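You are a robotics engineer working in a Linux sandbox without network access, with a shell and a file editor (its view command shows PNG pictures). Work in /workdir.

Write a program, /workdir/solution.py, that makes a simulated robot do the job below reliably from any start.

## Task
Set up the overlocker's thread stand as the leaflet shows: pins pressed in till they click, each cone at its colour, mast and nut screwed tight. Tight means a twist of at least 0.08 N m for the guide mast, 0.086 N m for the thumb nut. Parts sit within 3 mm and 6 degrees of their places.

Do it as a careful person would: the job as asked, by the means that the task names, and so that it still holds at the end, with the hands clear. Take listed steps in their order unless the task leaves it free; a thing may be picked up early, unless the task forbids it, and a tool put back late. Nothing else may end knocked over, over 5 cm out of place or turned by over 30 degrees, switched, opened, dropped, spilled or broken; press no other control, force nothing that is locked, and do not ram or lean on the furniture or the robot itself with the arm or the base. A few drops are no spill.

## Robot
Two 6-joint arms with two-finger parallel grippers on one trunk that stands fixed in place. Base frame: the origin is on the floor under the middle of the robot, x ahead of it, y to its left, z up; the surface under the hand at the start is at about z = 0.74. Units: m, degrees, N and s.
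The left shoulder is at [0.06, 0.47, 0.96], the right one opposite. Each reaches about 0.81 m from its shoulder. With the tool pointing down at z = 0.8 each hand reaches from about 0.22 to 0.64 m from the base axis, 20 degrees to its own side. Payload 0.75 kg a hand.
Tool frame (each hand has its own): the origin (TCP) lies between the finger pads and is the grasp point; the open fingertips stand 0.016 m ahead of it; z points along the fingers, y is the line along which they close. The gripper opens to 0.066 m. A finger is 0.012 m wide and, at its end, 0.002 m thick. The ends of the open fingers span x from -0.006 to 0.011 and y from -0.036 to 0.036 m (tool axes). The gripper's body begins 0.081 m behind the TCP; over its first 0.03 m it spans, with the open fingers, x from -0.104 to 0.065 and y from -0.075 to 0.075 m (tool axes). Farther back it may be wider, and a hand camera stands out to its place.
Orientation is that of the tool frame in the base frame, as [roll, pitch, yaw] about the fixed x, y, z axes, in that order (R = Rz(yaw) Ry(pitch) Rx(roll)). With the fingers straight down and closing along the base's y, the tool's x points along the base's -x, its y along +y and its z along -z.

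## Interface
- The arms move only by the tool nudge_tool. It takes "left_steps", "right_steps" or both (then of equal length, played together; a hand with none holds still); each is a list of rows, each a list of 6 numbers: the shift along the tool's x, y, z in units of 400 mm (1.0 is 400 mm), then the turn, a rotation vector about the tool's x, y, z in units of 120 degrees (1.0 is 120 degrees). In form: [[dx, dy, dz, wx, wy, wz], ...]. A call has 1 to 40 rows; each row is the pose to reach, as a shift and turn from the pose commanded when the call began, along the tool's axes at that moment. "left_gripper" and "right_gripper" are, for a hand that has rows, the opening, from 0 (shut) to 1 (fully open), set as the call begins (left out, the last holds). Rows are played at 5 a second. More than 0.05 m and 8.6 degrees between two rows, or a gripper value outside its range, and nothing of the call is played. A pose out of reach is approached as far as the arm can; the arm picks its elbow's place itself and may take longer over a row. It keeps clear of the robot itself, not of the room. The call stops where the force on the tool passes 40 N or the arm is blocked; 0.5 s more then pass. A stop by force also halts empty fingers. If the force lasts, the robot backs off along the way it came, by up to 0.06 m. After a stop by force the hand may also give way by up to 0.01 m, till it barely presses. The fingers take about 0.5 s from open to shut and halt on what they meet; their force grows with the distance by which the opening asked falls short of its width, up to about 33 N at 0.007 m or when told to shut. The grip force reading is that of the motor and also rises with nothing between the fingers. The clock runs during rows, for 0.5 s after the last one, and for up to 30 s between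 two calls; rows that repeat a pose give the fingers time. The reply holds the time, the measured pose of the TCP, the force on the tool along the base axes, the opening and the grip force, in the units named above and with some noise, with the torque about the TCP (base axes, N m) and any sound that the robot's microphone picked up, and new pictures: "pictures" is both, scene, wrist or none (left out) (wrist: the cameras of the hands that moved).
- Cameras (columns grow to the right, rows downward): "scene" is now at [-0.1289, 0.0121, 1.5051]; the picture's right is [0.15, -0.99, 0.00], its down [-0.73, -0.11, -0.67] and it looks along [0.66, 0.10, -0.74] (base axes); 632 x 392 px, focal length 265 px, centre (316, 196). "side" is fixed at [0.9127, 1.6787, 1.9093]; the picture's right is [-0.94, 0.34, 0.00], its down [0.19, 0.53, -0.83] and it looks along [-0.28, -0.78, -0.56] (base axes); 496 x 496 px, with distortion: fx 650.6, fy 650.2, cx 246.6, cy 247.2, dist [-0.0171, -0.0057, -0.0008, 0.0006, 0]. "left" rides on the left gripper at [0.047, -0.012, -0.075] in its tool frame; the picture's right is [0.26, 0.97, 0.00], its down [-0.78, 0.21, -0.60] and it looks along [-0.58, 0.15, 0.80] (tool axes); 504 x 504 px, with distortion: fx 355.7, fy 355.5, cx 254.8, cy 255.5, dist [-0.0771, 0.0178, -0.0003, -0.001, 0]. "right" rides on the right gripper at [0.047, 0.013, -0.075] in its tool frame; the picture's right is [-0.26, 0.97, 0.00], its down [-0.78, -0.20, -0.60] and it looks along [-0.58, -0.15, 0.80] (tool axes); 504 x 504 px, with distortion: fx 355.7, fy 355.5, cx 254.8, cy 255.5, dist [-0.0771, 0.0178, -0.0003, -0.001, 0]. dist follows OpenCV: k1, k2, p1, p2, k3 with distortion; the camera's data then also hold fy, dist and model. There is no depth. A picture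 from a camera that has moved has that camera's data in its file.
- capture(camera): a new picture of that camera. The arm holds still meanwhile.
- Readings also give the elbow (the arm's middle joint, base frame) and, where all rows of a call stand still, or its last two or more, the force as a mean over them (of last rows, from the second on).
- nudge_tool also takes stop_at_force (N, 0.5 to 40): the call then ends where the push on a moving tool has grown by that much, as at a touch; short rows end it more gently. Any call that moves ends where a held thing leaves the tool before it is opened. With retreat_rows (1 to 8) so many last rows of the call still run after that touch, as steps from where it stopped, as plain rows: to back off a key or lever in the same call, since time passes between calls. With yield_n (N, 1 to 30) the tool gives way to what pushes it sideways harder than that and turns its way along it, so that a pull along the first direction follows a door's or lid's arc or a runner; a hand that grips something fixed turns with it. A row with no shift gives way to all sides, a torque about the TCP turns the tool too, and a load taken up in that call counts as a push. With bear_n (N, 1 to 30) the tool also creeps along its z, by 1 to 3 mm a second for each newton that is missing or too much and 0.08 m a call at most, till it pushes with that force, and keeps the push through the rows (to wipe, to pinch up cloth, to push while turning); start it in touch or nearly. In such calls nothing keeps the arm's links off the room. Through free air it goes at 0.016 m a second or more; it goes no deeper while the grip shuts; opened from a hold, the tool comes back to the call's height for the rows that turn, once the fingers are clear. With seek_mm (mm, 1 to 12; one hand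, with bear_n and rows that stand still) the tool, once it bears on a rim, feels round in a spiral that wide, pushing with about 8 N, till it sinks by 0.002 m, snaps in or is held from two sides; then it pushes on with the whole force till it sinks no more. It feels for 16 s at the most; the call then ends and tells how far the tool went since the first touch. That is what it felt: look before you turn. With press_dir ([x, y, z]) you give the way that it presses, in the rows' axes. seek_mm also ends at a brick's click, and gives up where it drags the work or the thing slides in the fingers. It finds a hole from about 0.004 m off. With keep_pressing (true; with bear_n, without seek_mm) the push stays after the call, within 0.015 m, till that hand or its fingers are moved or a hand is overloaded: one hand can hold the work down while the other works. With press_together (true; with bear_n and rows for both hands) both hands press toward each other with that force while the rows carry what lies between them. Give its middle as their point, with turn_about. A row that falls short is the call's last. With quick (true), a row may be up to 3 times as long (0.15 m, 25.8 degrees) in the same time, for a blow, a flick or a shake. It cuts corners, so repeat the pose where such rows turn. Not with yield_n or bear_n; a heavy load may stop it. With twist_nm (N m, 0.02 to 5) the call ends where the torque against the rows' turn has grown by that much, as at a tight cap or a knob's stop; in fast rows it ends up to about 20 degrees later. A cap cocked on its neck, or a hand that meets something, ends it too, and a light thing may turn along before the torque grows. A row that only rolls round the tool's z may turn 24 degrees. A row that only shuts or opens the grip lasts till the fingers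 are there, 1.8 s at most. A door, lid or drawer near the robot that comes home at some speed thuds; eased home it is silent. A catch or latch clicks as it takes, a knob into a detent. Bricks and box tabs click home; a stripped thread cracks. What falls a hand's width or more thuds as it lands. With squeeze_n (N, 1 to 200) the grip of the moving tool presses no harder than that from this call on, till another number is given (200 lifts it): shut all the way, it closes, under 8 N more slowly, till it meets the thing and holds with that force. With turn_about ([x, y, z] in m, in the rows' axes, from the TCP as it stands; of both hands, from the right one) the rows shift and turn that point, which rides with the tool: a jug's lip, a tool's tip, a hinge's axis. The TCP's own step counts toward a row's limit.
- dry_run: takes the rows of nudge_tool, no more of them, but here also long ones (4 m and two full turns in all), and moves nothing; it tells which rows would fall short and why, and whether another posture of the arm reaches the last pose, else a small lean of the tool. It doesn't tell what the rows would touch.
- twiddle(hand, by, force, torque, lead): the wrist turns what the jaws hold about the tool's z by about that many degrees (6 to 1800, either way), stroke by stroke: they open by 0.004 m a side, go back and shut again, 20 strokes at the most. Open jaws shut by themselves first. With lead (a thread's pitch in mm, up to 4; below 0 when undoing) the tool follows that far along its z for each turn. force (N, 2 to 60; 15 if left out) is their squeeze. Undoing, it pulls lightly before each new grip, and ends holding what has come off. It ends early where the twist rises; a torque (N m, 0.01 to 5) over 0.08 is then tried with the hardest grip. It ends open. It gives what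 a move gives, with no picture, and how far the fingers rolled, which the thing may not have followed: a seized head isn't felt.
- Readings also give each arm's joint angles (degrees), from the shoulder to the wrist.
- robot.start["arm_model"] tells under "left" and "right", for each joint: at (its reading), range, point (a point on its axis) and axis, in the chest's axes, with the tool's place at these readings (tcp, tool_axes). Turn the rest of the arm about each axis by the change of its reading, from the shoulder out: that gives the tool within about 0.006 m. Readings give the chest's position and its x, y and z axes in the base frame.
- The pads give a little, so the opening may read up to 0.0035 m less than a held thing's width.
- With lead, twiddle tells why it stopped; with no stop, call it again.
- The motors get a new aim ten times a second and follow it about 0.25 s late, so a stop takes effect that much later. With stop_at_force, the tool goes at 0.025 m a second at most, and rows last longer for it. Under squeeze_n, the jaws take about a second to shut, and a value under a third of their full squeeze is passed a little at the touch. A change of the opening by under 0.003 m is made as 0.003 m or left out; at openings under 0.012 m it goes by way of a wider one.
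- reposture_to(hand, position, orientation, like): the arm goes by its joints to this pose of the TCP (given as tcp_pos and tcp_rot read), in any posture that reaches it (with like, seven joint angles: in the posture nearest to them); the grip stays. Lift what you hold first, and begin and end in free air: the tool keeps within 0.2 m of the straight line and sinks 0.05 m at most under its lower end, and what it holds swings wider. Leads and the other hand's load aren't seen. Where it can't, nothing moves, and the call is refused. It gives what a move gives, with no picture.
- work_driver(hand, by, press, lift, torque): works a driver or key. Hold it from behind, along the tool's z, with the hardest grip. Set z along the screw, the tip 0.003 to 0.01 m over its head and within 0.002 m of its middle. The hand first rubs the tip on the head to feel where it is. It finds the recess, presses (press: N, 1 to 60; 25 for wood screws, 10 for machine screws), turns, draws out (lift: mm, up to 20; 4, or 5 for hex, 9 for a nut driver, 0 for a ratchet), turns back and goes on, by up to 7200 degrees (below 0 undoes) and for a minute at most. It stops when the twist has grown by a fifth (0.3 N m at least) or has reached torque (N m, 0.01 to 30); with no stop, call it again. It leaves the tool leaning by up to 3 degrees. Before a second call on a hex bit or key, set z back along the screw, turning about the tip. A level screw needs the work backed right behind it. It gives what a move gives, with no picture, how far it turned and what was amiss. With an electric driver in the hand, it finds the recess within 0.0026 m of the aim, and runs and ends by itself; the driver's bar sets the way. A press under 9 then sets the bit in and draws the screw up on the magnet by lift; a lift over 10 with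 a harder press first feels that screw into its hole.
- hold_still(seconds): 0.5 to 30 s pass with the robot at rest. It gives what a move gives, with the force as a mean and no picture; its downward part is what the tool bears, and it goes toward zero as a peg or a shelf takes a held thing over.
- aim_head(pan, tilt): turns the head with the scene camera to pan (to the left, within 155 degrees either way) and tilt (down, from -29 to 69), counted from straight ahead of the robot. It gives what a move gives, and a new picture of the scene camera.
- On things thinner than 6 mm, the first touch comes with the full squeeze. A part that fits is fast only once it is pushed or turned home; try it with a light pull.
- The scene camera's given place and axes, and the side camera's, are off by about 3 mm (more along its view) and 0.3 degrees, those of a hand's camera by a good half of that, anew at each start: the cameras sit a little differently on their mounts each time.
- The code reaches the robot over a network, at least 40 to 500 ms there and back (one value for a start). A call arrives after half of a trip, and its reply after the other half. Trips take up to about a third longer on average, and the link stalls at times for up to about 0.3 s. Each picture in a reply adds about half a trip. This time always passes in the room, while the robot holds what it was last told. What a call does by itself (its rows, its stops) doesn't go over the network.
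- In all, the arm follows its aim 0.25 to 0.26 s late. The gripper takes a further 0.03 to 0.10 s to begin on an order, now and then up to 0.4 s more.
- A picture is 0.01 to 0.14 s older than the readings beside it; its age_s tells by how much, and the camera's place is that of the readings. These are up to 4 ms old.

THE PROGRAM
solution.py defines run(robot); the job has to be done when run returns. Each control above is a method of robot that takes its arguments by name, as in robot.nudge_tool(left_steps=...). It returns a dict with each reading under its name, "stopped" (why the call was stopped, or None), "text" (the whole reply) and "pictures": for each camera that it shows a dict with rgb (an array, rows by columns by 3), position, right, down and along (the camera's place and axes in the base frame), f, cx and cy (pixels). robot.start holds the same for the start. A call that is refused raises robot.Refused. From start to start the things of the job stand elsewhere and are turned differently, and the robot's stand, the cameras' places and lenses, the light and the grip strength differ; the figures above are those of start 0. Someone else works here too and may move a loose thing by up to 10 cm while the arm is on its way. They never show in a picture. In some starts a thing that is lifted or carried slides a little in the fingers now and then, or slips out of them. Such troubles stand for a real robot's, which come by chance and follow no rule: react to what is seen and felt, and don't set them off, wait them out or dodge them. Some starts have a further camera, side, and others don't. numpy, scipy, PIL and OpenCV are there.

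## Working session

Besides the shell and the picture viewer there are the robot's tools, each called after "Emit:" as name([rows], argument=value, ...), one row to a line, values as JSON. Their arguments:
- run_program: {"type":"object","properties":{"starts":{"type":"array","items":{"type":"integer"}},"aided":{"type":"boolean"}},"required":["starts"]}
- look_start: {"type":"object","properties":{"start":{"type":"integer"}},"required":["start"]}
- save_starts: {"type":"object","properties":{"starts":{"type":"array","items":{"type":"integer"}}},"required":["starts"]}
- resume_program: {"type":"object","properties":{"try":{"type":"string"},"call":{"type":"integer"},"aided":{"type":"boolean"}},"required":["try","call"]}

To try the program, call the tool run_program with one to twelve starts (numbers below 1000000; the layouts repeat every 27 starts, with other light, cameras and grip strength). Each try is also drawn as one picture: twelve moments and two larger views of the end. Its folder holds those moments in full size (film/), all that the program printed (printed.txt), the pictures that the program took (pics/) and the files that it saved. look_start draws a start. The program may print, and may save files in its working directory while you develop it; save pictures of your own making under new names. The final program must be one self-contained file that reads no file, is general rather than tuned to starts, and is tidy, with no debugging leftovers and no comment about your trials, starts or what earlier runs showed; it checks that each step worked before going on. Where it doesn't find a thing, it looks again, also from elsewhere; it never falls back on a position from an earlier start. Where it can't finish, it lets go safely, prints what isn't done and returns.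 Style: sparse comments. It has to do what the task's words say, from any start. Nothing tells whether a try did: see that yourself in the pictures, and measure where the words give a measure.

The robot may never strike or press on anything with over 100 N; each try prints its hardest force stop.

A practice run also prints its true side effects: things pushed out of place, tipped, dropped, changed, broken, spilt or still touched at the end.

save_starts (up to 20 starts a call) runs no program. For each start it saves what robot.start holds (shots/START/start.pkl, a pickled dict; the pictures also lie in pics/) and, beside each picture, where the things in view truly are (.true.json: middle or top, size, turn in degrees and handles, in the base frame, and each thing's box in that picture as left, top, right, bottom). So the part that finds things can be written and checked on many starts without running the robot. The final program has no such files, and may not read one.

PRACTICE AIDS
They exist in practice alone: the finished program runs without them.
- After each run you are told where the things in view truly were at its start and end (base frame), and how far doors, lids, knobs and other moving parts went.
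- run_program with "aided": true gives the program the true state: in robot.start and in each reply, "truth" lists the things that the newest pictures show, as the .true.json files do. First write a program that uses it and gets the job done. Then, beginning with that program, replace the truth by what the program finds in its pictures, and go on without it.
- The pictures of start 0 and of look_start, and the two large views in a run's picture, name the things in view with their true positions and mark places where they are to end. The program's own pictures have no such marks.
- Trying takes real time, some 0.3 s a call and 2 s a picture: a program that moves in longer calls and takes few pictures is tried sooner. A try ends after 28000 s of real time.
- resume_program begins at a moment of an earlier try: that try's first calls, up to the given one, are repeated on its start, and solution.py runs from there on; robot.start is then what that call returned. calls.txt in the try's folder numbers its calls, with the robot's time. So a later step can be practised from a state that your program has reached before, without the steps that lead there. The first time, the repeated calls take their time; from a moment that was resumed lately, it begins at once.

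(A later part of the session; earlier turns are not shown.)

```bash
cd /workdir && cat src/f_plan.py src/d_parts.py
```

```text
# ---------------------------------------------------------------- planning

FINGER_PLANES = np.unique(ConvexHull(FINGER).equations.round(6), axis=0)
BODY_CORNERS = np.array([[box[i, 0], box[j, 1], box[k, 2]] for box in BODY for i, j, k in np.ndindex(2, 2, 2)])
HAND_BALLS = np.array([(0, y, -0.086, 0.03) for y in np.linspace(-0.06, 0.06, 5)] + [(0.04, 0, -0.083, 0.036)]
                      + [(x, 0, -0.116, 0.036) for x in (-0.09, -0.05)] + [(0, 0, z, 0.042) for z in (-0.13, -0.17, -0.21)])
FINGER_BALLS = np.array([(0.004, 0.002, 0.008, 0.009), (0.002, 0.006, -0.01, 0.016), (0, 0.014, -0.04, 0.03)])


FINGER_POINTS = np.vstack([FINGER[:-4] + (FINGER[4:] - FINGER[:-4]) * k for k in (0, 0.33, 0.67, 1)])
# The robot keeps its hands off its own platform, whose upper front edge runs along y through this x and z.
PLATFORM = np.array([0.18, 0.836])


def off_platform(arm, q, opening):
    points = np.vstack([BODY_CORNERS, *[(FINGER_POINTS + [0, opening / 2, 0]) * [1, side, 1] for side in (1, -1)]])
    return (arm.chain(q)[0](points)[:, ::2] - PLATFORM).max(1).min()


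def arm_balls(arm, q):
    tool, (_, _, elbow, wrist, _, _) = arm.pose(q), arm.chain(q)[1]
    fingers = [(FINGER_BALLS + [0, arm.opening / 2, 0, 0]) * [1, side, 1, 1] for side in (1, -1)]
    links = np.vstack([np.linspace(wrist, elbow, 8), np.linspace(elbow, arm.shoulder, 6)])
    return np.vstack([placed(tool, np.vstack([HAND_BALLS, *fingers])), np.c_[links, np.full(len(links), 0.05)]])


def crossing(paths):
    """Whether two arms would come close if they ran their paths at once."""
    (a, ours), (b, theirs) = paths.items()
    return any(Space(a, arm_balls(b, theirs[min(k, len(theirs) - 1)])).apart(ours[min(k, len(ours) - 1)], OPEN) < 0.05
               for k in range(max(len(ours), len(theirs))))


def strain(q):
    """The cost of a posture: near full stretch, a straight wrist and the joints' ends, the arm obeys badly."""
    margin = np.minimum(q - JOINT_LOW, JOINT_HIGH - q)[[0, 1, 3, 4, 5]]
    short = np.r_[(62 * RAD - q[2]) / (10 * RAD), (30 * RAD - q[4]) / (8 * RAD), (10 * RAD - margin) / (5 * RAD), q[2] / (8 * RAD) - 17]
    return (np.maximum(short, 0) ** 2).sum() + (q[3] / (60 * RAD)) ** 2 + (q[5] / (200 * RAD)) ** 2


class Space:
    """The room an arm has: balls to keep clear of, and balls that only its fingers may touch."""

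    def __init__(self, arm, balls, touch=np.zeros((0, 4))):
        self.arm, self.balls = arm, np.vstack([balls, touch])
        self.firm = np.arange(len(self.balls)) < len(balls)

    def gap(self, q, opening, load=None):
        """The least distance of the hand, the forearm or a load's balls from the table or anything on it."""
        tool = self.arm.pose(q)
        tips = tool.p[2] + (FINGER[:, ::2] @ tool.R[2, ::2]).min() - abs(tool.R[2, 1]) * (opening / 2 + 0.004)
        gaps = [self.apart(q, opening), tool(BODY_CORNERS)[:, 2].min() - TABLE, 3 * (tips - TABLE),
                3 * off_platform(self.arm, q, opening)]
        if load is not None:
            load = placed(tool, load[::len(load) // 40 + 1])
            near = self.balls[self.firm & (norm(self.balls[:, :3] - load[:, :3].mean(0)) < 0.18 + self.balls[:, 3])]
            gaps += [(norm(load[:, None, :3] - near[:, :3]) - load[:, 3:] - near[:, 3]).min(initial=1), (load[:, 2] - load[:, 3]).min() - TABLE]
        return min(gaps)

    def apart(self, q, opening):
        """The least distance of the hand or the forearm from the balls; the fingers' counts double."""
        tool, (elbow, wrist) = self.arm.pose(q), self.arm.chain(q)[1][2:4]
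        points, radii = self.balls[:, :3], self.balls[:, 3]
        along = np.clip((points - wrist) @ (elbow - wrist) / FOREARM ** 2, 0, 1)
        gaps = [(norm(points - wrist - along[:, None] * (elbow - wrist)) - radii).min() - 0.042]
        p = (points - tool.p) @ tool.R
        near = norm(p + Z[:3] * 0.08) < 0.23 + radii
        if near.any():
            p, r = p[near], radii[near]
            outside = np.maximum(np.abs(p[:, None] - BODY.mean(1)) - (BODY[:, 1] - BODY[:, 0]) / 2, 0)
            p[:, 1] = np.abs(p[:, 1]) - opening / 2
            finger = (p @ FINGER_PLANES[:, :3].T + FINGER_PLANES[:, 3]).max(1) - r
            gaps += [(norm(outside).min(1) - r).min(), 2 * finger[self.firm[near]].min(initial=1)]
        return min(gaps)

    def cost(self, poses, opening, near=None):
        """How awkward it is to take these poses one after another; infinite if it can't be done."""
        joints = []
        for pose in poses:
            joints.append(near := self.arm.solve(pose, near))
            if near is None:
                return np.inf
        gap = min(self.gap(q, opening) for q in joints)
        failed = sum(norm(pose.p - poses[0].p) < 0.12 and norm(pose.to(poses[0])[3:]) < 20 * RAD for pose in self.arm.failed)
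        return max(map(strain, joints)) + (max(0.025 - gap, 0) / 0.008) ** 2 + 3 * failed if gap > 0.004 else np.inf

    def route(self, goal, opening, load=None):
        """A joint path to the goal pose that keeps clear. With a load the hand keeps its tilt on the way."""
        arm, rng = self.arm, np.random.default_rng(0)
        ends = [arm.q, arm.solve(goal)]
        if ends[1] is None or self.gap(ends[1], opening, load) < 0:
            raise Trouble("a place is out of reach")
        margins = [min(0.8 * g, g - 0.002) for g in (self.gap(q, opening, load) for q in ends)]

        def far(a, b):
            return np.abs(a - b) @ [0.4, 0.4, 0.3, 0.15, 0.15, 0.08]

        def leg(a, b):
            path = arm.sweep(b, a) if load is None else arm.line(arm.pose(b), 0.025, a)
            if path is None or far(path[-1], b) > 0.001:
                return None
            for q in rng.permutation([q for u, v in zip([a] + path, path) for q in ((u + v) / 2, v)]):
                need = min(0.03, *(margin + 0.08 * far(q, end) for margin, end in zip(margins, ends)))
                if q[2] > max(145 * RAD, ends[0][2], ends[1][2]) or self.gap(q, opening, load) < need:
                    return None
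            return path

        def shortened(vias):
            for k in range(len(vias) - 1, 0, -1):
                if path := leg(vias[0], vias[k]):
                    return path + shortened(vias[k:])
            return []

        if path := leg(*ends):
            return path
        trees = [[ends[:1]], [ends[1:]]]
        for k in range(3000):
            side = int(len(trees[0]) > len(trees[1])) if k % 3 else k % 2
            vias = trees[side][int(len(trees[side]) * rng.uniform() ** 2)]
            pose = arm.pose(vias[-1])
            back = level(arm.shoulder - pose.p) * 0.02 + UP * 0.04 - pose.axis * 0.02
            q = arm.solve(pose.moved((back + rng.normal(0, 0.04, 3)) * rng.uniform(0.4, 2), UP * rng.normal(0, min(k / 100, 0.5))))
            if q is not None and strain(q) < max(6, strain(vias[-1])) and leg(vias[-1], q):
                trees[side].append(vias + [q])
                for rest in sorted(trees[1 - side], key=lambda rest: far(rest[-1], q) + 0.1 * len(rest))[:3]:
                    chain = (vias + [q] + rest[::-1])[::1 - 2 * side]
                    if leg(q, rest[-1]) and (path := shortened(chain)) and far(path[-1], ends[1]) < 0.001:
                        return path
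        raise Trouble("there is no clear way")

    def viewpoint(self, points, distance, opening, screens, other=None, pitch=45 * RAD):
        """A tool pose whose camera sees the points past the screens, if possible across the line from another eye."""
        arm, point, options = self.arm, points.mean(0), []
        for heading in arm.heading(point) + np.arange(-90, 91, 15) * RAD:
            for tilt in np.arange(-15, 46, 10) * RAD:
                for far in (1, 1.3, 1.7):
                    pose = arm.aimed(point, heading, tilt, distance * far)
                    q = arm.solve(pose)
                    if q is not None:
                        sight = unit(point - pose(arm.mount.p))
                        cost = 0.3 * strain(q) + 3 * (far - 1) + ((np.arcsin(-sight[2]) - pitch) / (20 * RAD)) ** 2 + 0.5 * np.abs(q - arm.q).max()
                        options.append((cost + (0 if other is None else 14 * (level(sight) @ level(point - other)) ** 2), q, pose))
        best = np.inf, None
        for cost, q, pose in sorted(options, key=first):
            if cost < best[0] and self.gap(q, opening) > 0.03:
                cost += 12 * hidden(pose(arm.mount.p), points, screens).mean()
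                best = min(best, (cost, pose), key=first)
        return best[1]


# For each kind: height of the grip, opening before, squeeze, best tilt, lift off its place and way down to its seat.
Handling = namedtuple("Handling", "height opening squeeze tilt lift drop")
HANDLING = {
    "mast": Handling(0.135, 0.036, 200, 45, 0.04, 0.014),
    "pin": Handling(0.074, 0.024, 200, 35, 0.04, 0.014),
    "holder": Handling(0.021, 0.058, 15, 15, 0.03, 0.076),
    "cone": Handling(0.076, 0.066, 14, 25, 0.03, 0.073),
    "guide": Handling(0.008, 0.028, 200, 0, 0.04, 0.024),
    "nut": Handling(0.012, 0.05, 200, 40, 0.03, 0.012),
}
HEADINGS = np.arange(-180, 180, 12) * RAD
APPROACH = 0.045


def grips(part):
    """Ways to hold a part, as (cost, tool pose in the part's axes). One that lies is taken more from its side."""
    how = HANDLING[part.kind]
    spots, tilts = [(UP * how.height, 0.0, 0)], [(((t - how.tilt) / 20) ** 2, t) for t in range(-35, 56, 10)]
    if part.lying:
        tilts = [(((abs(t) - 45) / 25) ** 2 + (t < 0), t) for t in range(-95, 96, 5) if abs(t) > 35]
    elif part.kind == "holder":
        spots.append((UP * 0.029, 0.0, 4))
        tilts += [(8, 60), (10, 65)]
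    elif part.kind == "guide":
        spots = [((0, -0.035, how.height), h * RAD, 0) for h in (90, -90)]
        spots += [((x, BAR, how.height), h * RAD, 2) for x in (-0.021, 0.021) for h in (0, 180)]
        tilts = [((t / 20) ** 2, t) for t in range(-35, 56, 5)]
    return [(cost + extra, Pose(point, tool_axes(heading, tilt * RAD)) @ Pose(-PAD))
            for point, heading, extra in spots for cost, tilt in tilts]


def best_turn(space, kind, grip, pose, rise):
    """The cheapest tool pose for a grip on a part at the pose, which the hand also rises from."""
    best = np.inf, None
    for heading in (0,) if kind == "guide" else HEADINGS:
        tool = pose @ Pose(R=rz(heading)) @ grip
        poses = [tool, tool.moved(-tool.axis * APPROACH), tool.moved(UP * rise)]
        best = min(best, (space.cost(poses, HANDLING[kind].opening), tool), key=first)
    return best
# ---------------------------------------------------------------- the parts, each with its origin under its middle

COLOURS = ("yellow", "green", "red", "blue")
BASE_TOP = 0.018
HOLES = np.array([[x, -0.016, BASE_TOP] for x in (-0.108, -0.036, 0.036, 0.108)])
STUD = np.array([0.0, 0.042, BASE_TOP])


def base_edges(inner):
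    z = BASE_TOP
    edges = [segment((0.15, -0.06, z), (0.15, 0.06, z), 24), segment((0.15, 0.06, z), (-0.15, 0.06, z), 56),
             segment((-0.15, 0.06, z), (-0.15, -0.06, z), 24)]
    for a, b in np.r_[-0.15, np.c_[HOLES[:, 0] - 0.016, HOLES[:, 0] + 0.016].ravel(), 0.15].reshape(-1, 2):
        edges.append(segment((a + 0.002, -0.06, z), (b - 0.002, -0.06, z), 7))
    for hole in HOLES if inner else ():
        a, b = hole[0] - 0.016, hole[0] + 0.016
        edges += [circle(hole, 0.0043, 14, -1), segment((a, -0.059, z), (a, -0.049, z), 4),
                  segment((a + 0.001, -0.048, z), (b - 0.001, -0.048, z), 8), segment((b, -0.049, z), (b, -0.059, z), 4)]
    return np.vstack(edges)


BASE_RIM, BASE_EDGES = base_edges(False), base_edges(True)


def base_rim(eye):
    return "white", BASE_RIM


def base_model(eye):
    return "white", BASE_EDGES


BAR = -0.058
GUIDE_TOP = 0.012
GUIDE_CORNERS = [(0.007, -0.011), (0.007, BAR + 0.008), (0.125, BAR + 0.008), (0.125, BAR - 0.008)]
GUIDE_CORNERS += [(-x, y) for x, y in GUIDE_CORNERS[::-1]]
HUB = circle(UP * GUIDE_TOP, 0.012, 24)
GUIDE_EDGES = np.vstack([segment((*b, GUIDE_TOP), (*a, GUIDE_TOP), int(norm(np.subtract(a, b)) / 0.005) + 2)
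                         for a, b in zip(GUIDE_CORNERS, GUIDE_CORNERS[1:])]
                        + [HUB[HUB[:, 1] > -0.009], circle(UP * GUIDE_TOP, 0.0033, 12, -1)])

SEATS = {
    "mast": [Pose(STUD)],
    "pin": [Pose(hole - UP * 0.014) for hole in HOLES],
    "holder": [Pose(hole) for hole in HOLES],
    "cone": [Pose(hole + UP * 0.0035) for hole in HOLES],
    "guide": [Pose(STUD + UP * 0.2)],
    "nut": [Pose(STUD + UP * (0.2 + GUIDE_TOP))],
}

# The round parts: height and radius along the side, and the rims that show.
PROFILES = {
    "pin": [(0, 0.0025), (0.0017, 0.004), (0.0888, 0.004), (0.09, 0.0028)],
    "mast": [(0, 0.011), (0.036, 0.011), (0.036, 0.0062), (0.195, 0.0062), (0.195, 0.0105), (0.2, 0.0105), (0.2, 0.0028), (0.224, 0.0028)],
    "holder": [(0, 0.028), (0.003, 0.028), (0.003, 0.0205), (0.032, 0.018), (0.034, 0.015)],
    "cone": [(0, 0.027), (0.007, 0.0293), (0.095, 0.0205), (0.098, 0.0152), (0.105, 0.0152)],
    "nut": [(0, 0.012), (0.004, 0.012), (0.004, 0.015), (0.018, 0.015), (0.018, 0.013), (0.02, 0.013)],
}
LENGTH = {kind: profile[-1][0] for kind, profile in PROFILES.items()}
RADIUS = {kind: max(r for _, r in profile) for kind, profile in PROFILES.items()}
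RODS, STANDING = ("mast", "pin"), ("holder", "cone", "nut")
RIMS = {
    "pin": [(0.0017, 0.004), (0.0892, 0.0036)],
    "mast": [(0, 0.011), (0.036, 0.011), (0.195, 0.0105), (0.2, 0.0105), (0.2235, 0.0024)],
    "holder": [(0, 0.028), (0.003, 0.028), (0.034, 0.0044)],
    "cone": [(0.007, 0.0293), (0.095, 0.0205), (0.098, 0.0152), (0.105, 0.0152), (0.105, 0.0122)],
    "nut": [(0, 0.012), (0.004, 0.015), (0.018, 0.015), (0.02, 0.013)],
}


def outline(kind, eye):
    """The edges of a round part that show from the eye."""
    profile = np.array(PROFILES[kind])
    edges = [circle(UP * z, r, int(10 + r * 800)) for z, r in RIMS[kind]]
    for (z0, r0), (z1, r1) in zip(profile, profile[1:]):
        if z1 - z0 > 0.01:
            c = (r0 + (r1 - r0) * (eye[2] - z0) / (z1 - z0)) / (np.hypot(eye[0], eye[1]) + 1e-6)
            for side in (1, -1) if abs(c) < 1 else ():
                out = rz(np.arctan2(eye[1], eye[0]) + side * np.arccos(c))[:, 0]
                edges.append(segment(out * r0 + UP * z0, out * r1 + UP * z1, int(4 + (z1 - z0) / 0.006)))
    edges = np.vstack(edges)
    ray = edges[:, None, :3] + unit(eye - edges[:, :3])[:, None] * np.geomspace(0.0007, 0.15, 30)[:, None]
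    inside = norm(ray[..., :2]) < np.interp(ray[..., 2], *profile.T, left=0, right=0) - 0.0002
    return edges[~inside.any(1)]


# Until the nut clamps it, the guide hangs on the mast with its bar a little down.
DROOP = Pose(UP * 0.0008, rx(6.3 * RAD))


def mast_model(eye):
    edges = outline("mast", eye)
    return "rgb", edges[edges[:, 2] > 0.1]


def stud_model(eye):
    edges, hub = outline("mast", eye), HUB[HUB[:, 1] > -0.009]
    return "rgb", np.vstack([edges[edges[:, 2] > 0.2145], np.c_[DROOP(hub[:, :3]) + UP * 0.2, hub[:, 3:]]])


def balls_of(kind):
    """Balls (place, radius) that fill a part."""
    if kind == "base":
        return np.array([(x, y, 0.009, 0.01) for x in np.linspace(-0.142, 0.142, 21) for y in np.linspace(-0.052, 0.052, 9)]
                        + [(*STUD[:2], 0.028, 0.004)])
    if kind == "guide":
        return np.array([(x, BAR, 0.006, 0.009) for x in np.linspace(-0.118, 0.118, 21)]
                        + [(0, y, 0.006, 0.009) for y in np.linspace(-0.048, 0.004, 6)])
    z, r = np.array(PROFILES[kind]).T
    if r.max() < 0.012:
        heights = np.linspace(0.004, z[-1] - 0.002, int(z[-1] / 0.006))
        return np.c_[heights[:, None] * UP, np.interp(heights, z, r)]
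    rings = [circle(UP * h, np.interp(h - 0.003, z, r) - 0.003, 12)[:, :3] for h in np.linspace(0.004, z[-1] - 0.003, int(z[-1] / 0.012) + 2)]
    return np.c_[np.vstack(rings), np.full(12 * len(rings), 0.004)]


BALLS = {kind: balls_of(kind) for kind in ("base", "guide", *PROFILES)}


class Part:
    def __init__(self, kind, pose, colour=None):
        self.kind, self.pose, self.colour = kind, pose, colour
        self.seat = self.slot = None
        self.fast = False

    def __str__(self):
        return f"{self.colour} {self.kind}" if self.colour else self.kind

    @property
    def fallen(self):
        return self.pose.lean > 9 * RAD

    @property
    def lying(self):
        return self.pose.lean > 45 * RAD

    def width(self, height):
        return 0.014 if self.kind == "guide" else 2 * np.interp(height, *np.transpose(PROFILES[self.kind]))

    def put(self, base, slot):
        """Notes that the part sits in a place on the base."""
        self.slot, self.seat = slot, SEATS[self.kind][slot] @ (DROOP if self.kind == "guide" else Pose())
        self.pose = base.pose @ self.seat
        return self

    def has_colour(self, views):
        return not self.colour or share_of(nearest_views(self, views), self.colour, self.pose(np.outer([0.02, 0.035, 0.05], UP))) > 0.25

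    def balls(self, pose=None):
        return placed(pose or self.pose, BALLS[self.kind])

    def model(self, eye):
        if self.kind in ("base", "guide"):
            return "white", BASE_EDGES if self.kind == "base" else GUIDE_EDGES
        return "rgb", outline(self.kind, eye)

    def above(self, height):
        """The model with only its edges above a height."""
        def model(eye):
            kind, edges = self.model(eye)
            return kind, edges[edges[:, 2] >= height]
        return model
```

```bash
cd /workdir && cat src/h_room.py src/dev.py tools/j1.py
```

```text
# ---------------------------------------------------------------- knowing the table

SURVEY = np.array([[-19, -40, 115, 2, 86, -101], [-10, -39, 105, 1, 99, -99], [-6, -7, 97, 6, 108, -30],
                   [34, 9, 70, 15, 110, 19], [47, 13, 74, -13, 86, 62], [66, -23, 94, -7, 80, 114]]) * RAD
HOME = np.array([10, -35, 110, 0, 90, 0]) * RAD
KIT = [("mast", None, 1), ("pin", None, 4), ("holder", None, 4), *[("cone", c, 1) for c in COLOURS], ("guide", None, 1), ("nut", None, 1)]


def depth_in(mask):
    return cv2.distanceTransform(mask.astype(np.uint8), cv2.DIST_L2, 5) * CELL


def off_base(pose, points):
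    """Distance of points from the outline of the base at the pose."""
    return norm(np.maximum(np.abs(pose.inv()(points)[..., :2]) - [0.15, 0.06], 0))


class Room(Hands):
    """Knows where everything is, and moves the hands among it."""

    def __init__(self, robot):
        super().__init__(robot)
        self.base, self.parts = None, []
        self.fixed, self.clear, self.rack = np.array([[0, 0, 0, 0.01]]), None, None
        self.rng = np.random.default_rng(1)

    def free_arms(self):
        return [arm for arm in self.arms if arm.held is None]

    def loose(self, kind=None, colour=None):
        return [p for p in self.parts if p.seat is None and kind in (None, p.kind) and colour in (None, p.colour)]

    def seated(self, kind):
        return {p.slot: p for p in self.parts if p.seat is not None and p.kind == kind}

    def set_base(self, pose):
        self.base.pose = pose
        for part in self.parts:
            if part.seat is not None:
                part.pose = pose @ part.seat

    def balls(self, *without):
        return np.vstack([self.fixed] + [p.balls() for p in [self.base, *self.parts] if p is not None and p not in without])

    def other_balls(self, arm):
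        other = self.other(arm)
        return arm_balls(other, other.q)

    def space(self, arm, touch=(), without=(), alone=False):
        balls = self.balls(arm.held, *touch, *without)
        if not alone:
            balls = np.vstack([balls, self.other_balls(arm)])
        return Space(arm, balls, np.vstack([np.zeros((0, 4))] + [p.balls() for p in touch]))

    def move(self, arm, goal, opening=None, touch=()):
        """Goes round everything to a tool pose."""
        load, arm.drift = None if arm.held is None else arm.held.balls(arm.hold), None
        path = self.space(arm, touch).route(goal, max(arm.opening, opening or 0), load)
        if self.follow({arm: path}, **({} if opening is None else {arm.name + "_gripper": opening / OPEN})):
            raise Trouble("the arm was stopped on its way")

    def go_home(self, arm):
        if arm.held is None and np.abs(arm.q - HOME).max() > 5 * RAD:
            self.move(arm, arm.pose(HOME))

    def line(self, arm, goal, step=0.012, **options):
        path = arm.line(goal, step)
        if path is None:
            raise Trouble("a place is out of reach")
        return self.follow({arm: path}, **options)

    def look_from(self, postures):
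        """Pictures from postures high over the table, each arm on its own side."""
        views = []
        for joints in zip(*postures.values()):
            if len(joints) == 1 and self.space(*postures).gap(joints[0], OPEN) < 0.03:
                continue
            paths = {arm: self.space(arm, alone=len(postures) == 2).route(arm.pose(q), arm.opening) for arm, q in zip(postures, joints)}
            if len(paths) == 2 and crossing(paths):
                for arm, q in zip(postures, joints):
                    self.move(arm, arm.pose(q))
            elif self.follow(paths):
                raise Trouble("the arm was stopped on its way")
            views += self.look(*postures)
        return views

    def postures_over(self, arm, point, n):
        """High postures that look at the point, as unlike each other as calibration wants them."""
        options = []
        for _ in range(3000):
            x, y, heading, tilt, distance, roll = self.rng.uniform([-0.03, -0.03, -0.7, -0.2, 0.3, -1.6], [0.03, 0.03, 0.7, 0.95, 0.55, 1.6])
            pose = arm.aimed(point + [x, y, 0.02], arm.heading(point) + heading, tilt, distance, roll)
            q, hand = arm.solve(pose), pose(HAND_BALLS[:, :3])
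            if q is not None and strain(q) < 6 and abs(q[5]) < 2.2 and 1.03 < pose.p[2] < 1.16 and hand[:, 2].min() > 1.05 \
                    and min(pose.p[1] * arm.side, (hand[:, 1] * arm.side).min()) > 0.07:
                options.append((q, arm.camera_jacobian(q) / np.repeat([0.0005, 0.0015], 3)[:, None]))
            if len(options) > 120:
                break
        doubt, chosen = np.diag(CAL_SPREAD ** 2), []
        for _ in range(n if options else 0):
            q, J = max(options, key=lambda option: np.linalg.slogdet(np.eye(6) + option[1] @ doubt @ option[1].T)[1])
            doubt = np.linalg.inv(np.linalg.inv(doubt) + J.T @ J)
            chosen.append(q)
        return sorted(chosen, key=lambda q: abs(q[5] - arm.q[5])) or [HOME] * n

    def rise(self):
        """The free hands let go of whatever they touch, and go up and home."""
        for arm in sorted(self.free_arms(), key=lambda arm: -arm.pose().p[2]):
            if arm.opening < OPEN - 0.002:
                self.grip(arm, arm.opening + 0.012, 3)
                space, back = self.space(arm), arm.line(arm.pose() @ Pose(-UP * APPROACH))
                if back and space.gap(arm.q, arm.opening) < min(0.015, space.gap(back[-1], arm.opening)):
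                    self.follow({arm: back})
            self.go_home(arm)
            if arm.opening < OPEN - 0.002:
                self.grip(arm, OPEN, 1)

    def sight(self, views):
        """Calibrates the arms on the base. Returns its pose, and how often the less lucky hand has seen it."""
        pose, fits = None, []
        for _ in range(2):
            fits = [(view, pose and sight_base(view, pose) or sight_base(view)) for view in views]
            fits = [(view, fit) for view, fit in fits if fit]
            if fits:
                pose = calibrate(self.arms, [(view, view.pose.inv() @ fit.pose, fit.info) for view, fit in fits],
                                 pose or flat(*fits[0][1].pose.p[:2], fits[0][1].pose.yaw))
                for view in views:
                    view.update()
        note("sight", "".join(v.arm.name[0] for v, _ in fits), pose and (pose.p * 1e3, pose.yaw / RAD))  #D
        return pose, min(sum(view.arm is arm for view, _ in fits) for arm in self.arms)

    def first_look(self):
        for arm in self.arms:
            self.regain_aim(arm, SURVEY[0])
        views = self.look(*self.arms) + self.look_from({arm: SURVEY[1:] for arm in self.arms})
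        for arm in self.arms:
            arm.wood = np.median(np.vstack([tint_of(table_tones(view)) for view in views if view.arm is arm]), 0)
        pose = self.sight(views)[0]
        for _ in range(4):
            point = pose.p if pose else np.r_[self.rng.uniform([0.35, -0.12], [0.55, 0.12]), TABLE]
            views += self.look_from({arm: self.postures_over(arm, point, 4) for arm in self.arms})
            pose, count = self.sight(views)
            if count >= 4:
                self.base = Part("base", pose)
                self.take_stock(views)
                return self.map_table(views)
        raise Trouble("the base is not to be seen")

    def unhidden(self, part):
        """The part's model without the edges that other things hide."""
        balls = placed(part.pose.inv(), self.balls(part, *[arm.held for arm in self.arms]))

        def model(eye):
            kind, edges = part.model(eye)
            return kind, edges[~hidden(eye, edges[:, :3], balls)]
        return model

    def sitting(self, part, views):
        """The fit of a part on its seat, where it may not be quite home; None if it isn't there."""
        views, model = nearest_views(part, views, 4), self.unhidden(part)
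        if not views:
            return None
        changes = lattice((Z, 0.01, 0.002), (ROLL, 0.045, 0.015), (PITCH, 0.045, 0.015)) + Z * 0.004
        fit = Fit(model, views, search(model, views, part.pose, changes)[0], np.r_[0.002, 0.002, 0.003, [0.03] * 3], (4, 2.5))
        if part.kind == "guide" and fit.share < 0.5:
            fit = self.fit_guide(part, views)
        miss = part.pose.to(fit.pose)
        note("  sits", part, fit.count, round(fit.share, 2), miss[:3] * 1e3, miss[3:] / RAD, against(self, part, fit.pose))  #D
        keep(self, "sits", part, views, fit)  #D
        return fit if fit.count > 12 and fit.share > 0.4 and norm(miss[:2]) < 0.005 else None

    def fit_guide(self, guide, views):
        """Fits the guide on the mast, however it is turned and however far it droops."""
        seat, model = SEATS["guide"][0], self.unhidden(guide)
        starts = [self.base.pose @ seat @ Pose(R=rz(yaw * RAD)) @ Pose().toward(DROOP, share)
                  for yaw in range(0, 360, 10) for share in (0, 0.33, 0.67, 1)]
        guess = max((search(model, views, pose, lattice((YAW, 0.09, 0.011))) for pose in starts), key=lambda found: found[1])[0]
        fit = Fit(model, views, guess, np.array([0.0005, 0.0005, 0.0005, 0.03, 0.03, 0.05]), (6, 4, 2.5))
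        if fit.share > 0.5:
            guide.seat = Pose(seat.p, self.base.pose.R.T @ fit.pose.R)
            guide.pose = self.base.pose @ guide.seat
        return fit

    def check_seats(self, views):
        """A part that was not yet fast may have come off, and one that was missed may sit in its place after all."""
        for kind, seats in SEATS.items():
            for slot in range(len(seats)):
                known = self.seated(kind).get(slot)
                part = known or Part(kind, Pose(), COLOURS[slot] if kind == "cone" else None).put(self.base, slot)
                if not (known and (known.fast or kind in ("holder", "cone"))):
                    there = self.sitting(part, views) and part.has_colour(views)
                    if known and not there:
                        self.parts.remove(part)
                    elif there and not known:
                        self.parts.append(part)
            if len(self.seated(kind)) < len(seats):
                return

    def find_base(self, views=()):
        """Finds the base again, with all that is on it. Returns the views."""
        self.rise()
        views = list(views)
        for n in (1 if views else 2, 2, 3):
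            views += self.look_from({arm: self.postures_over(arm, self.base.pose.p, n) for arm in self.free_arms()})
            near = sorted(views, key=lambda view: -shown(view, self.base.pose(BASE_RIM[:, :3])).mean() + norm(view.pose.p - self.base.pose.p))[:4]
            guesses = [self.base.pose] + [g for g in base_guesses(views) if abs(wrap(g.yaw - self.base.pose.yaw)) < np.pi / 2]
            model, spread = self.unhidden(self.base), np.array([0.03, 0.03, 0, 0, 0, 0.2])
            fit = max((Fit(model, near, guess, spread, (16, 8, 4, 2.5)) for guess in guesses), key=lambda fit: fit.count)
            note("  base found", fit.count, round(fit.share, 2), self.base.pose.to(fit.pose)[[0, 1, 5]] * [1e3, 1e3, 1 / RAD])  #D
            if fit.count > 80 and fit.share > 0.4:
                self.set_base(fit.pose)
                return views
        raise Trouble("the base is not to be seen")

    def look_round(self):
        """Finds everything anew, with more looks at the places where something has changed."""
        places = [part.pose.p for part in self.loose()]
        self.rise()
        for arm in self.free_arms():
            self.regain_aim(arm, HOME)
        views = self.find_base(self.look_from({arm: SURVEY for arm in self.free_arms()}))
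        for extra in range(3):
            self.check_seats(views)
            self.take_stock(views)
            dump((self, views), "round%d.pkl" % self.robot.n)  #D
            complete = len(self.parts) == sum(n for _, _, n in KIT)
            if extra == 2 or complete and (extra or not any(part.fallen and part.kind in RODS for part in self.loose())):
                break
            point = max(places or [self.base.pose.p], key=lambda p: min([norm(p - part.pose.p) for part in self.loose() if not part.fallen] + [1]))
            point = point * [1, 1, 0] + np.r_[self.rng.normal(0, 0.05, 2), TABLE]
            views += self.look_from({arm: self.postures_over(arm, point, 2) for arm in self.free_arms()})

    def floor(self, kind, point):
        """The height over the table at which a part stands at the point."""
        if self.rack is None:
            return RACK_FLOOR * (kind in RODS)
        away = norm((self.rack - point)[:, :2]).min(initial=1)
        if away < 0.03:
            return RACK_FLOOR if kind in RODS and away < 0.008 else RACK_TOP
        return BASE_TOP * (off_base(self.base.pose, point) == 0)

    def take_stock(self, views):
        self.parts = [p for p in self.parts if p.seat is not None or any(p is arm.held for arm in self.arms)]
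        for kind, colour, n in KIT:
            guesses = candidates(views, kind, colour, n + 4) if self.count(kind, colour) < n else []
            if kind != "guide":
                guesses = [(score, pose.moved(UP * self.floor(kind, pose.p))) for score, pose in guesses]
            self.enlist(views, kind, colour, n, guesses, 0.55 if self.rack is not None else 0)
        for kind, colour, n in KIT:
            if self.count(kind, colour) < n and self.rack is not None and kind != "guide":
                open_ = depth_in(depth_in(~self.clear) < 0.05) > 0.056
                for part in self.parts:
                    open_ &= norm((GRID - part.balls()[:, :3].mean(0))[..., :2]) > 0.02
                self.enlist(views, kind, colour, n, strays(views, kind, colour, open_), 0.4)
        note("stock", [(str(p), (p.pose.p * 1e3).round().tolist(), round(p.pose.lean / RAD)) for p in self.loose()])  #D

    def count(self, kind, colour):
        return sum((p.kind, p.colour) == (kind, colour) for p in self.parts)

    def enlist(self, views, kind, colour, n, guesses, share):
        """Takes the guesses that fit best into the list of parts, till it holds n of the kind."""
        found = []
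        for score, pose in guesses:
            part = Part(kind, pose, colour)
            fit = locate(part, views, 0.008)
            if fit and fit.share > share and score + fit.share > (1.4 if kind == "guide" else 0.9):
                part.pose = fit.pose
                found.append((score + fit.share, part))
        for _, part in sorted(found, key=lambda f: -f[0]):
            alike = [p.balls()[:, :3] for p in self.parts if p.kind == kind or kind == "pin" and p.kind == "mast"]
            middle = part.balls()[:, :3].mean(0)
            if self.count(kind, colour) < n and all(norm(balls - middle).min() > 0.025 for balls in alike):
                self.parts.append(part)

    def map_table(self, views):
        """Works out where the table is clear, and what else stands on it."""
        taken, wooden = off_base(self.base.pose, GRID) < 0.028, np.zeros(GRID.shape[:2], bool)
        for part in self.loose():
            away = norm((GRID - part.pose.p)[..., :2])
            if part.kind in STANDING:
                taken |= away < RADIUS[part.kind] + (0.03 if part.kind == "cone" else 0.02)
            else:
                wooden |= away < (0.22 if part.kind == "guide" else 0.06)
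        table = cv2.medianBlur((taken | (level_map(views, "wood", 0)[0] > 0.2)).astype(np.uint8), 5) > 0
        self.clear = table & (taken | ~wooden | (cv2.blur(level_map(views, "busy", 0.006)[0], (2, 2)) < 0.3))
        beyond = cv2.morphologyEx((~table & (GRID[..., 0] > 0.5) & (abs(GRID[..., 1]) < 0.55)).astype(np.uint8), cv2.MORPH_OPEN, np.ones((9, 9)))
        depth, cells = depth_in(beyond)[::5, ::8], GRID[::5, ::8]
        near = (depth > 0.008) & (depth < 0.12)
        fixed = [np.c_[cells[near] + (TABLE + 3 * (depth[near, None] - 0.014)) * UP, np.full(near.sum(), 0.022)]]
        self.rack = np.array([part.pose.p for part in self.loose() if part.kind in RODS]).reshape(-1, 3)
        for hole in self.rack:
            ring = circle(hole * [1, 1, 0] + UP * (TABLE + 0.014), 0.022, 8)[:, :3]
            fixed.append(np.c_[ring, np.full(8, 0.014)])
            self.clear &= norm((GRID - hole)[..., :2]) > 0.03
        self.fixed = np.vstack(fixed)

    def base_in_place(self, views):
        fit = Fit(base_model, views, self.base.pose, np.array([0.003, 0.003, 0.001, 0.002, 0.002, 0.02]), (8, 4, 2.5))
        note("  base", fit.count, round(fit.share, 2), self.base.pose.to(fit.pose) * 1e3)  #D
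        return fit.count > 12 and fit.share > 0.4

    def spots(self, part, yaw, keep_off=False):
        """Points of the table with room for a part, and how much room is left round it there."""
        free = self.clear & (off_base(self.base.pose, GRID) > 0) & np.logical_not(keep_off)
        for other in self.loose():
            for ball in other.balls()[::2] if other is not part else ():
                free &= norm((GRID - ball[:3])[..., :2]) > ball[3] + CELL
        depth, points = depth_in(np.pad(free, 1))[1:-1, 1:-1], GRID[::3, ::3][free[::3, ::3]] + UP * TABLE
        room = np.min([depth[cell_of(points + ball[:3])] - ball[3] for ball in part.balls(Pose(R=rz(yaw))) if ball[2] < 0.01], 0)
        return points[room > 0.01], room[room > 0.01]

    def plan_shift(self):
        """The best pull of the base toward easy reach: the poses on the way, and the parts that stand there."""
        depth, standing = depth_in(np.pad(self.clear, 1))[1:-1, 1:-1], [p for p in self.loose() if p.kind in STANDING]
        places, radii = np.array([p.pose.p for p in standing]), np.array([RADIUS[p.kind] for p in standing])
        best = remoteness(self.base.pose, self.arms), [], []
        for shift in lattice((X, 0.26, 0.008), (Y, 0.2, 0.008))[:, :3]:
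            effort = min(pull_cost(arm, self.base.pose(STUD), shift) for arm in self.arms)
            poses = dragged(self.base.pose, shift) if effort < best[0] else [self.base.pose]
            cost = 0.5 + remoteness(poses[-1], self.arms) + 8 * norm(shift) + 0.5 * effort
            if cost < best[0]:
                margin = 0.006 + 0.05 * norm(shift)
                room = min(depth[cell_of(pose(BASE_RIM[:, :3]))].min() for pose in poses[2:] or poses)
                gaps = np.min([off_base(pose, places) for pose in poses[2:] or poses], 0) - radii
                cost += (gaps < margin).sum() * 0.7 + (max(margin - room, 0) / 0.006) ** 2 + (np.inf if room == 0 else 0)
                best = min(best, (cost, poses, [p for p, gap in zip(standing, gaps) if gap < margin]), key=first)
        return best[1:]


def pull_cost(arm, stud, shift):
    """An arm can only draw the base in, more or less toward its shoulder."""
    slant = np.arccos(-0.999 * unit(shift) @ rz(arm.heading(stud + shift))[:, 0]) / RAD
    return (slant / 45) ** 4 if slant < 66 and norm((stud - arm.shoulder)[:2]) < 0.715 else np.inf


def dragged(pose, shift, steps=8):
    """The poses that the base passes through when it is pulled by its stud."""
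    poses, stud = [], STUD * [1, 1, 0]
    for _ in range(steps):
        arm = pose.R @ stud
        R = rz(cross(arm, shift / steps)[2] / 0.023) @ pose.R
        poses.append(pose := Pose(pose(stud) + shift / steps - R @ stud, R))
    return poses


def remoteness(pose, arms):
    """The cost of the base's place: the left arm has to reach the holes, and either arm the stud from above."""
    stud, holes = pose(STUD)[:2], pose(HOLES)[:, :2]
    left, right = (arm.shoulder[:2] for arm in arms)
    behind = (unit(holes - stud) * unit(holes - left)).sum(1) > 0.7
    over = [(min(norm(stud - left), norm(stud - right)) - 0.485) / 0.018, (norm(stud - left) - 0.57) / 0.03,
            ((norm(holes - left) + 0.02 * behind).max() - 0.65) / 0.02]
    return (np.maximum(over, 0) ** 2).sum()
import pickle, os, time, traceback
np.set_printoptions(suppress=True, linewidth=200, precision=2)
class Rec:
    def __init__(s, robot):
        s._r = robot; s.start = robot.start; s.Refused = robot.Refused; s.n = 0; s.truth = []; s.tbase = None
    def __getattr__(s, name):
        f = getattr(s._r, name)
        def g(**kw):
            r = f(**kw); s.n += 1
            if r.get('truth') and r.get('pictures'):
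                s.truth = r['truth']
                for t in r['truth']:
                    if t['name'] == 'stand base': s.tbase = t
            if heard(r): say('    HEARD', s.n, heard(r))
            return r
        return g
_out = open('out.txt', 'w')
def say(*a): print(*a, file=_out, flush=True)
note = say
def truth_of(reply, name): return [t for t in reply['truth'] if t['name'] == name]
import sys, types
def _register():
    m = sys.modules.get('sol') or types.ModuleType('sol'); sys.modules['sol'] = m
    for k, v in list(globals().items()):
        if isinstance(v, (type, types.FunctionType)) and v.__module__ in (__name__, 'sol'):
            v.__module__ = 'sol'; setattr(m, k, v)
def dump(obj, name):
    _register(); pickle.dump(obj, open(name, 'wb'))
def load(name):
    _register(); return pickle.load(open(name, 'rb'))
View.__getstate__ = lambda s: dict(s.__dict__, maps={})
Hands.__getstate__ = lambda s: dict(s.__dict__, robot=None)
def tr(robot, *names):
    out = {}
    for cam in ('scene', 'side'):
        try: r = robot.capture(camera=cam)
        except Exception: continue
        for t in r['truth']:
            if not names or t['name'] in names: out[(t['name'], tuple(t['centre']))] = (t['name'], t['centre'], t['yaw'], t['tilt'])
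        if len(names) == 1 and out: break
    return list(out.values())
def brief(r, n):
    return f"t={r['clock']} F={r[n+'_contact_force']} M={r[n+'_moment']} op={r[n+'_opening']} gf={r[n+'_grasp_force']} stop={r['stopped']} " + ' | '.join(l for l in r['text'].split('\n') if not l.startswith(('left_', 'right_', 'clock', 'chest', 'head')))
def run(robot):
    robot = Rec(robot)
    try: main(robot)
    except Exception: say(traceback.format_exc()); print('EXC')
NAME = {'pin': 'spool pin', 'mast': 'guide mast', 'holder': 'cone holder', 'cone': 'overlock cone', 'nut': 'thumb nut', 'guide': 'thread guide', 'base': 'stand base'}
def heard(r):
    return ' | '.join(l for l in r['text'].split('\n') if l and 'joints allow' not in l and 'stops so far' not in l and not l.startswith(('left_', 'right_', 'left : [', 'right : [', 'clock', 'chest', 'head', 'taken', 'pictures')))
def against(job, part, pose):
    """truth minus mine: centre xy, foot z, true tilt"""
    rb = job.robot
    if not rb.tbase: return ''
    G = job.base.pose @ flat(*rb.tbase['centre'][:2], rb.tbase['yaw'] * RAD).inv()
    c = pose([0, -0.027, 0.006]) if part.kind == 'guide' else pose(UP * PROFILES[part.kind][-1][0] / 2)
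    T = [t for t in rb.truth if t['name'] == NAME[part.kind]]
    if not T: return 'T:none'
    t = min(T, key=lambda t: norm(G(t['centre']) - c))
    d = (G(t['centre']) - c) * 1e3
    return 'T:%.1f,%.1f,z%.1f,tilt%s/%.1f' % (d[0], d[1], d[2], t['tilt'], pose.lean / RAD) + (' yaw%.0f' % (wrap((t['yaw'] - rb.tbase['yaw']) * RAD) / RAD) if part.kind == 'guide' else '')
_kept = [0]
def keep(job, tag, part, views, fit):
    _kept[0] += 1
    dump((tag, copy(part), views, fit), 'k%03d.pkl' % _kept[0]); say('    kept', _kept[0])
def checkpoint(job, name):
    job.calls = job.robot.n
    open('ck_%s.txt' % name, 'w').write(str(job.reply['clock'])); dump(job, 'ck_%s.pkl' % name); say('CHECKPOINT', name, job.robot.n, job.reply['clock'])
def restore(robot, path):
    job = load('/workdir/runs/' + path); job.robot = robot; robot.n = job.calls
    return job
Hands.__getstate__ = lambda s: dict(s.__dict__, robot=None, reply={k: v for k, v in s.reply.items() if k != 'pictures'})
Arm.drift = None
Arm.wound = np.zeros(6)
Arm.failed = ()
Part.fast = Part.snug = False
Hands.snaps = 0
def resume(robot):
    import glob
    for f in sorted(glob.glob('/workdir/runs/*/ck_*.pkl'), reverse=True):
        t = f[:-4] + '.txt'
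        if os.path.exists(t) and not -0.2 < robot.start['clock'] - float(open(t).read()) < 1.6: continue
        J = load(f)
        if -0.2 < robot.start['clock'] - J.reply['clock'] < 1.6 and norm(np.array(J.reply['left_tcp_pos']) - robot.start.get('left_tcp_pos', J.reply['left_tcp_pos'])) < 0.002:
            for p in J.seated('guide').values():
                if not J.seated('nut'): p.seat = SEATS['guide'][0] @ DROOP
            for a in J.arms: a.failed = list(a.failed)
            if not hasattr(J, 'rack'): J.rack = np.array([p.pose.p for p in load(os.path.dirname(f) + '/ck_look.pkl').parts if p.kind in RODS])
            J.set_base(J.base.pose); say('RESUMED', f); J.robot = robot; robot.n = J.calls
            return J
    raise RuntimeError('no checkpoint at %s' % robot.start['clock'])
def judge(J):
    rb = J.robot; T = {}
    for cam in ('left', 'right', 'scene', 'side'):
        try: r = rb.capture(camera=cam)
        except Exception: continue
        for t in r.get('truth', []): T[(t['name'], tuple(t['centre']))] = t
    b = rb.tbase
    if not b: return
    B = flat(*b['centre'][:2], b['yaw'] * RAD).inv(); out = []
    for t in sorted(T.values(), key=lambda t: t['name']):
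        if t['name'] == 'stand base': continue
        kind = [k for k, v in NAME.items() if v == t['name']]
        if not kind: continue
        kind = kind[0]; c = B(t['centre']); mid = [0, -0.027, 0.006] if kind == 'guide' else UP * PROFILES[kind][-1][0] / 2
        d = min((c - s(mid) for s in SEATS[kind]), key=norm) * 1e3
        out.append('%s%.0f,%.0f,%.0f/%d' % (kind[0], *d, t['tilt']) + ('y%.0f' % (wrap((t['yaw'] - b['yaw']) * RAD) / RAD) if kind == 'guide' else ''))
    say('JUDGE', ' '.join(out))
def loop(J, upset=False, limit=4, until=None):
    failures = Counter()
    while step := J.next_step():
        try:
            if upset: say('RECOVER'); J.recover(); upset = False; checkpoint(J, 'rec%d' % J.robot.n); continue
            if until and until(step[0]): return
            say('STEP', step[0]); step[1](); w = step[0].split()
            checkpoint(J, 'look' if w[0] == 'find' else 'shift' if w[0] == 'bring' else w[2] + 'T' if w[0] == 'screw' else 'tamp' + w[2] if w[0] == 'press' else w[0] if w[0] in ('set', 'check') else 'up%d' % J.robot.n if w[0] == 'stand' else w[1] + w[2])
        except (Trouble, J.robot.Refused) as t:
            say('TROUBLE', step[0], ':', t, '@', '/'.join(f.name for f in traceback.extract_tb(t.__traceback__)[1:]), J.robot.n); upset = True; failures[step[0]] += 1
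            for arm in J.arms: arm.failed.append(arm.pose())
            if failures[step[0]] > limit: say('GIVEUP'); break
    else: say('DONE', J.reply['clock'])
def main(robot):
    J = Job(robot) if not robot.start['clock'] > 1 else resume(robot)
    loop(J); judge(J); J.leave()
```

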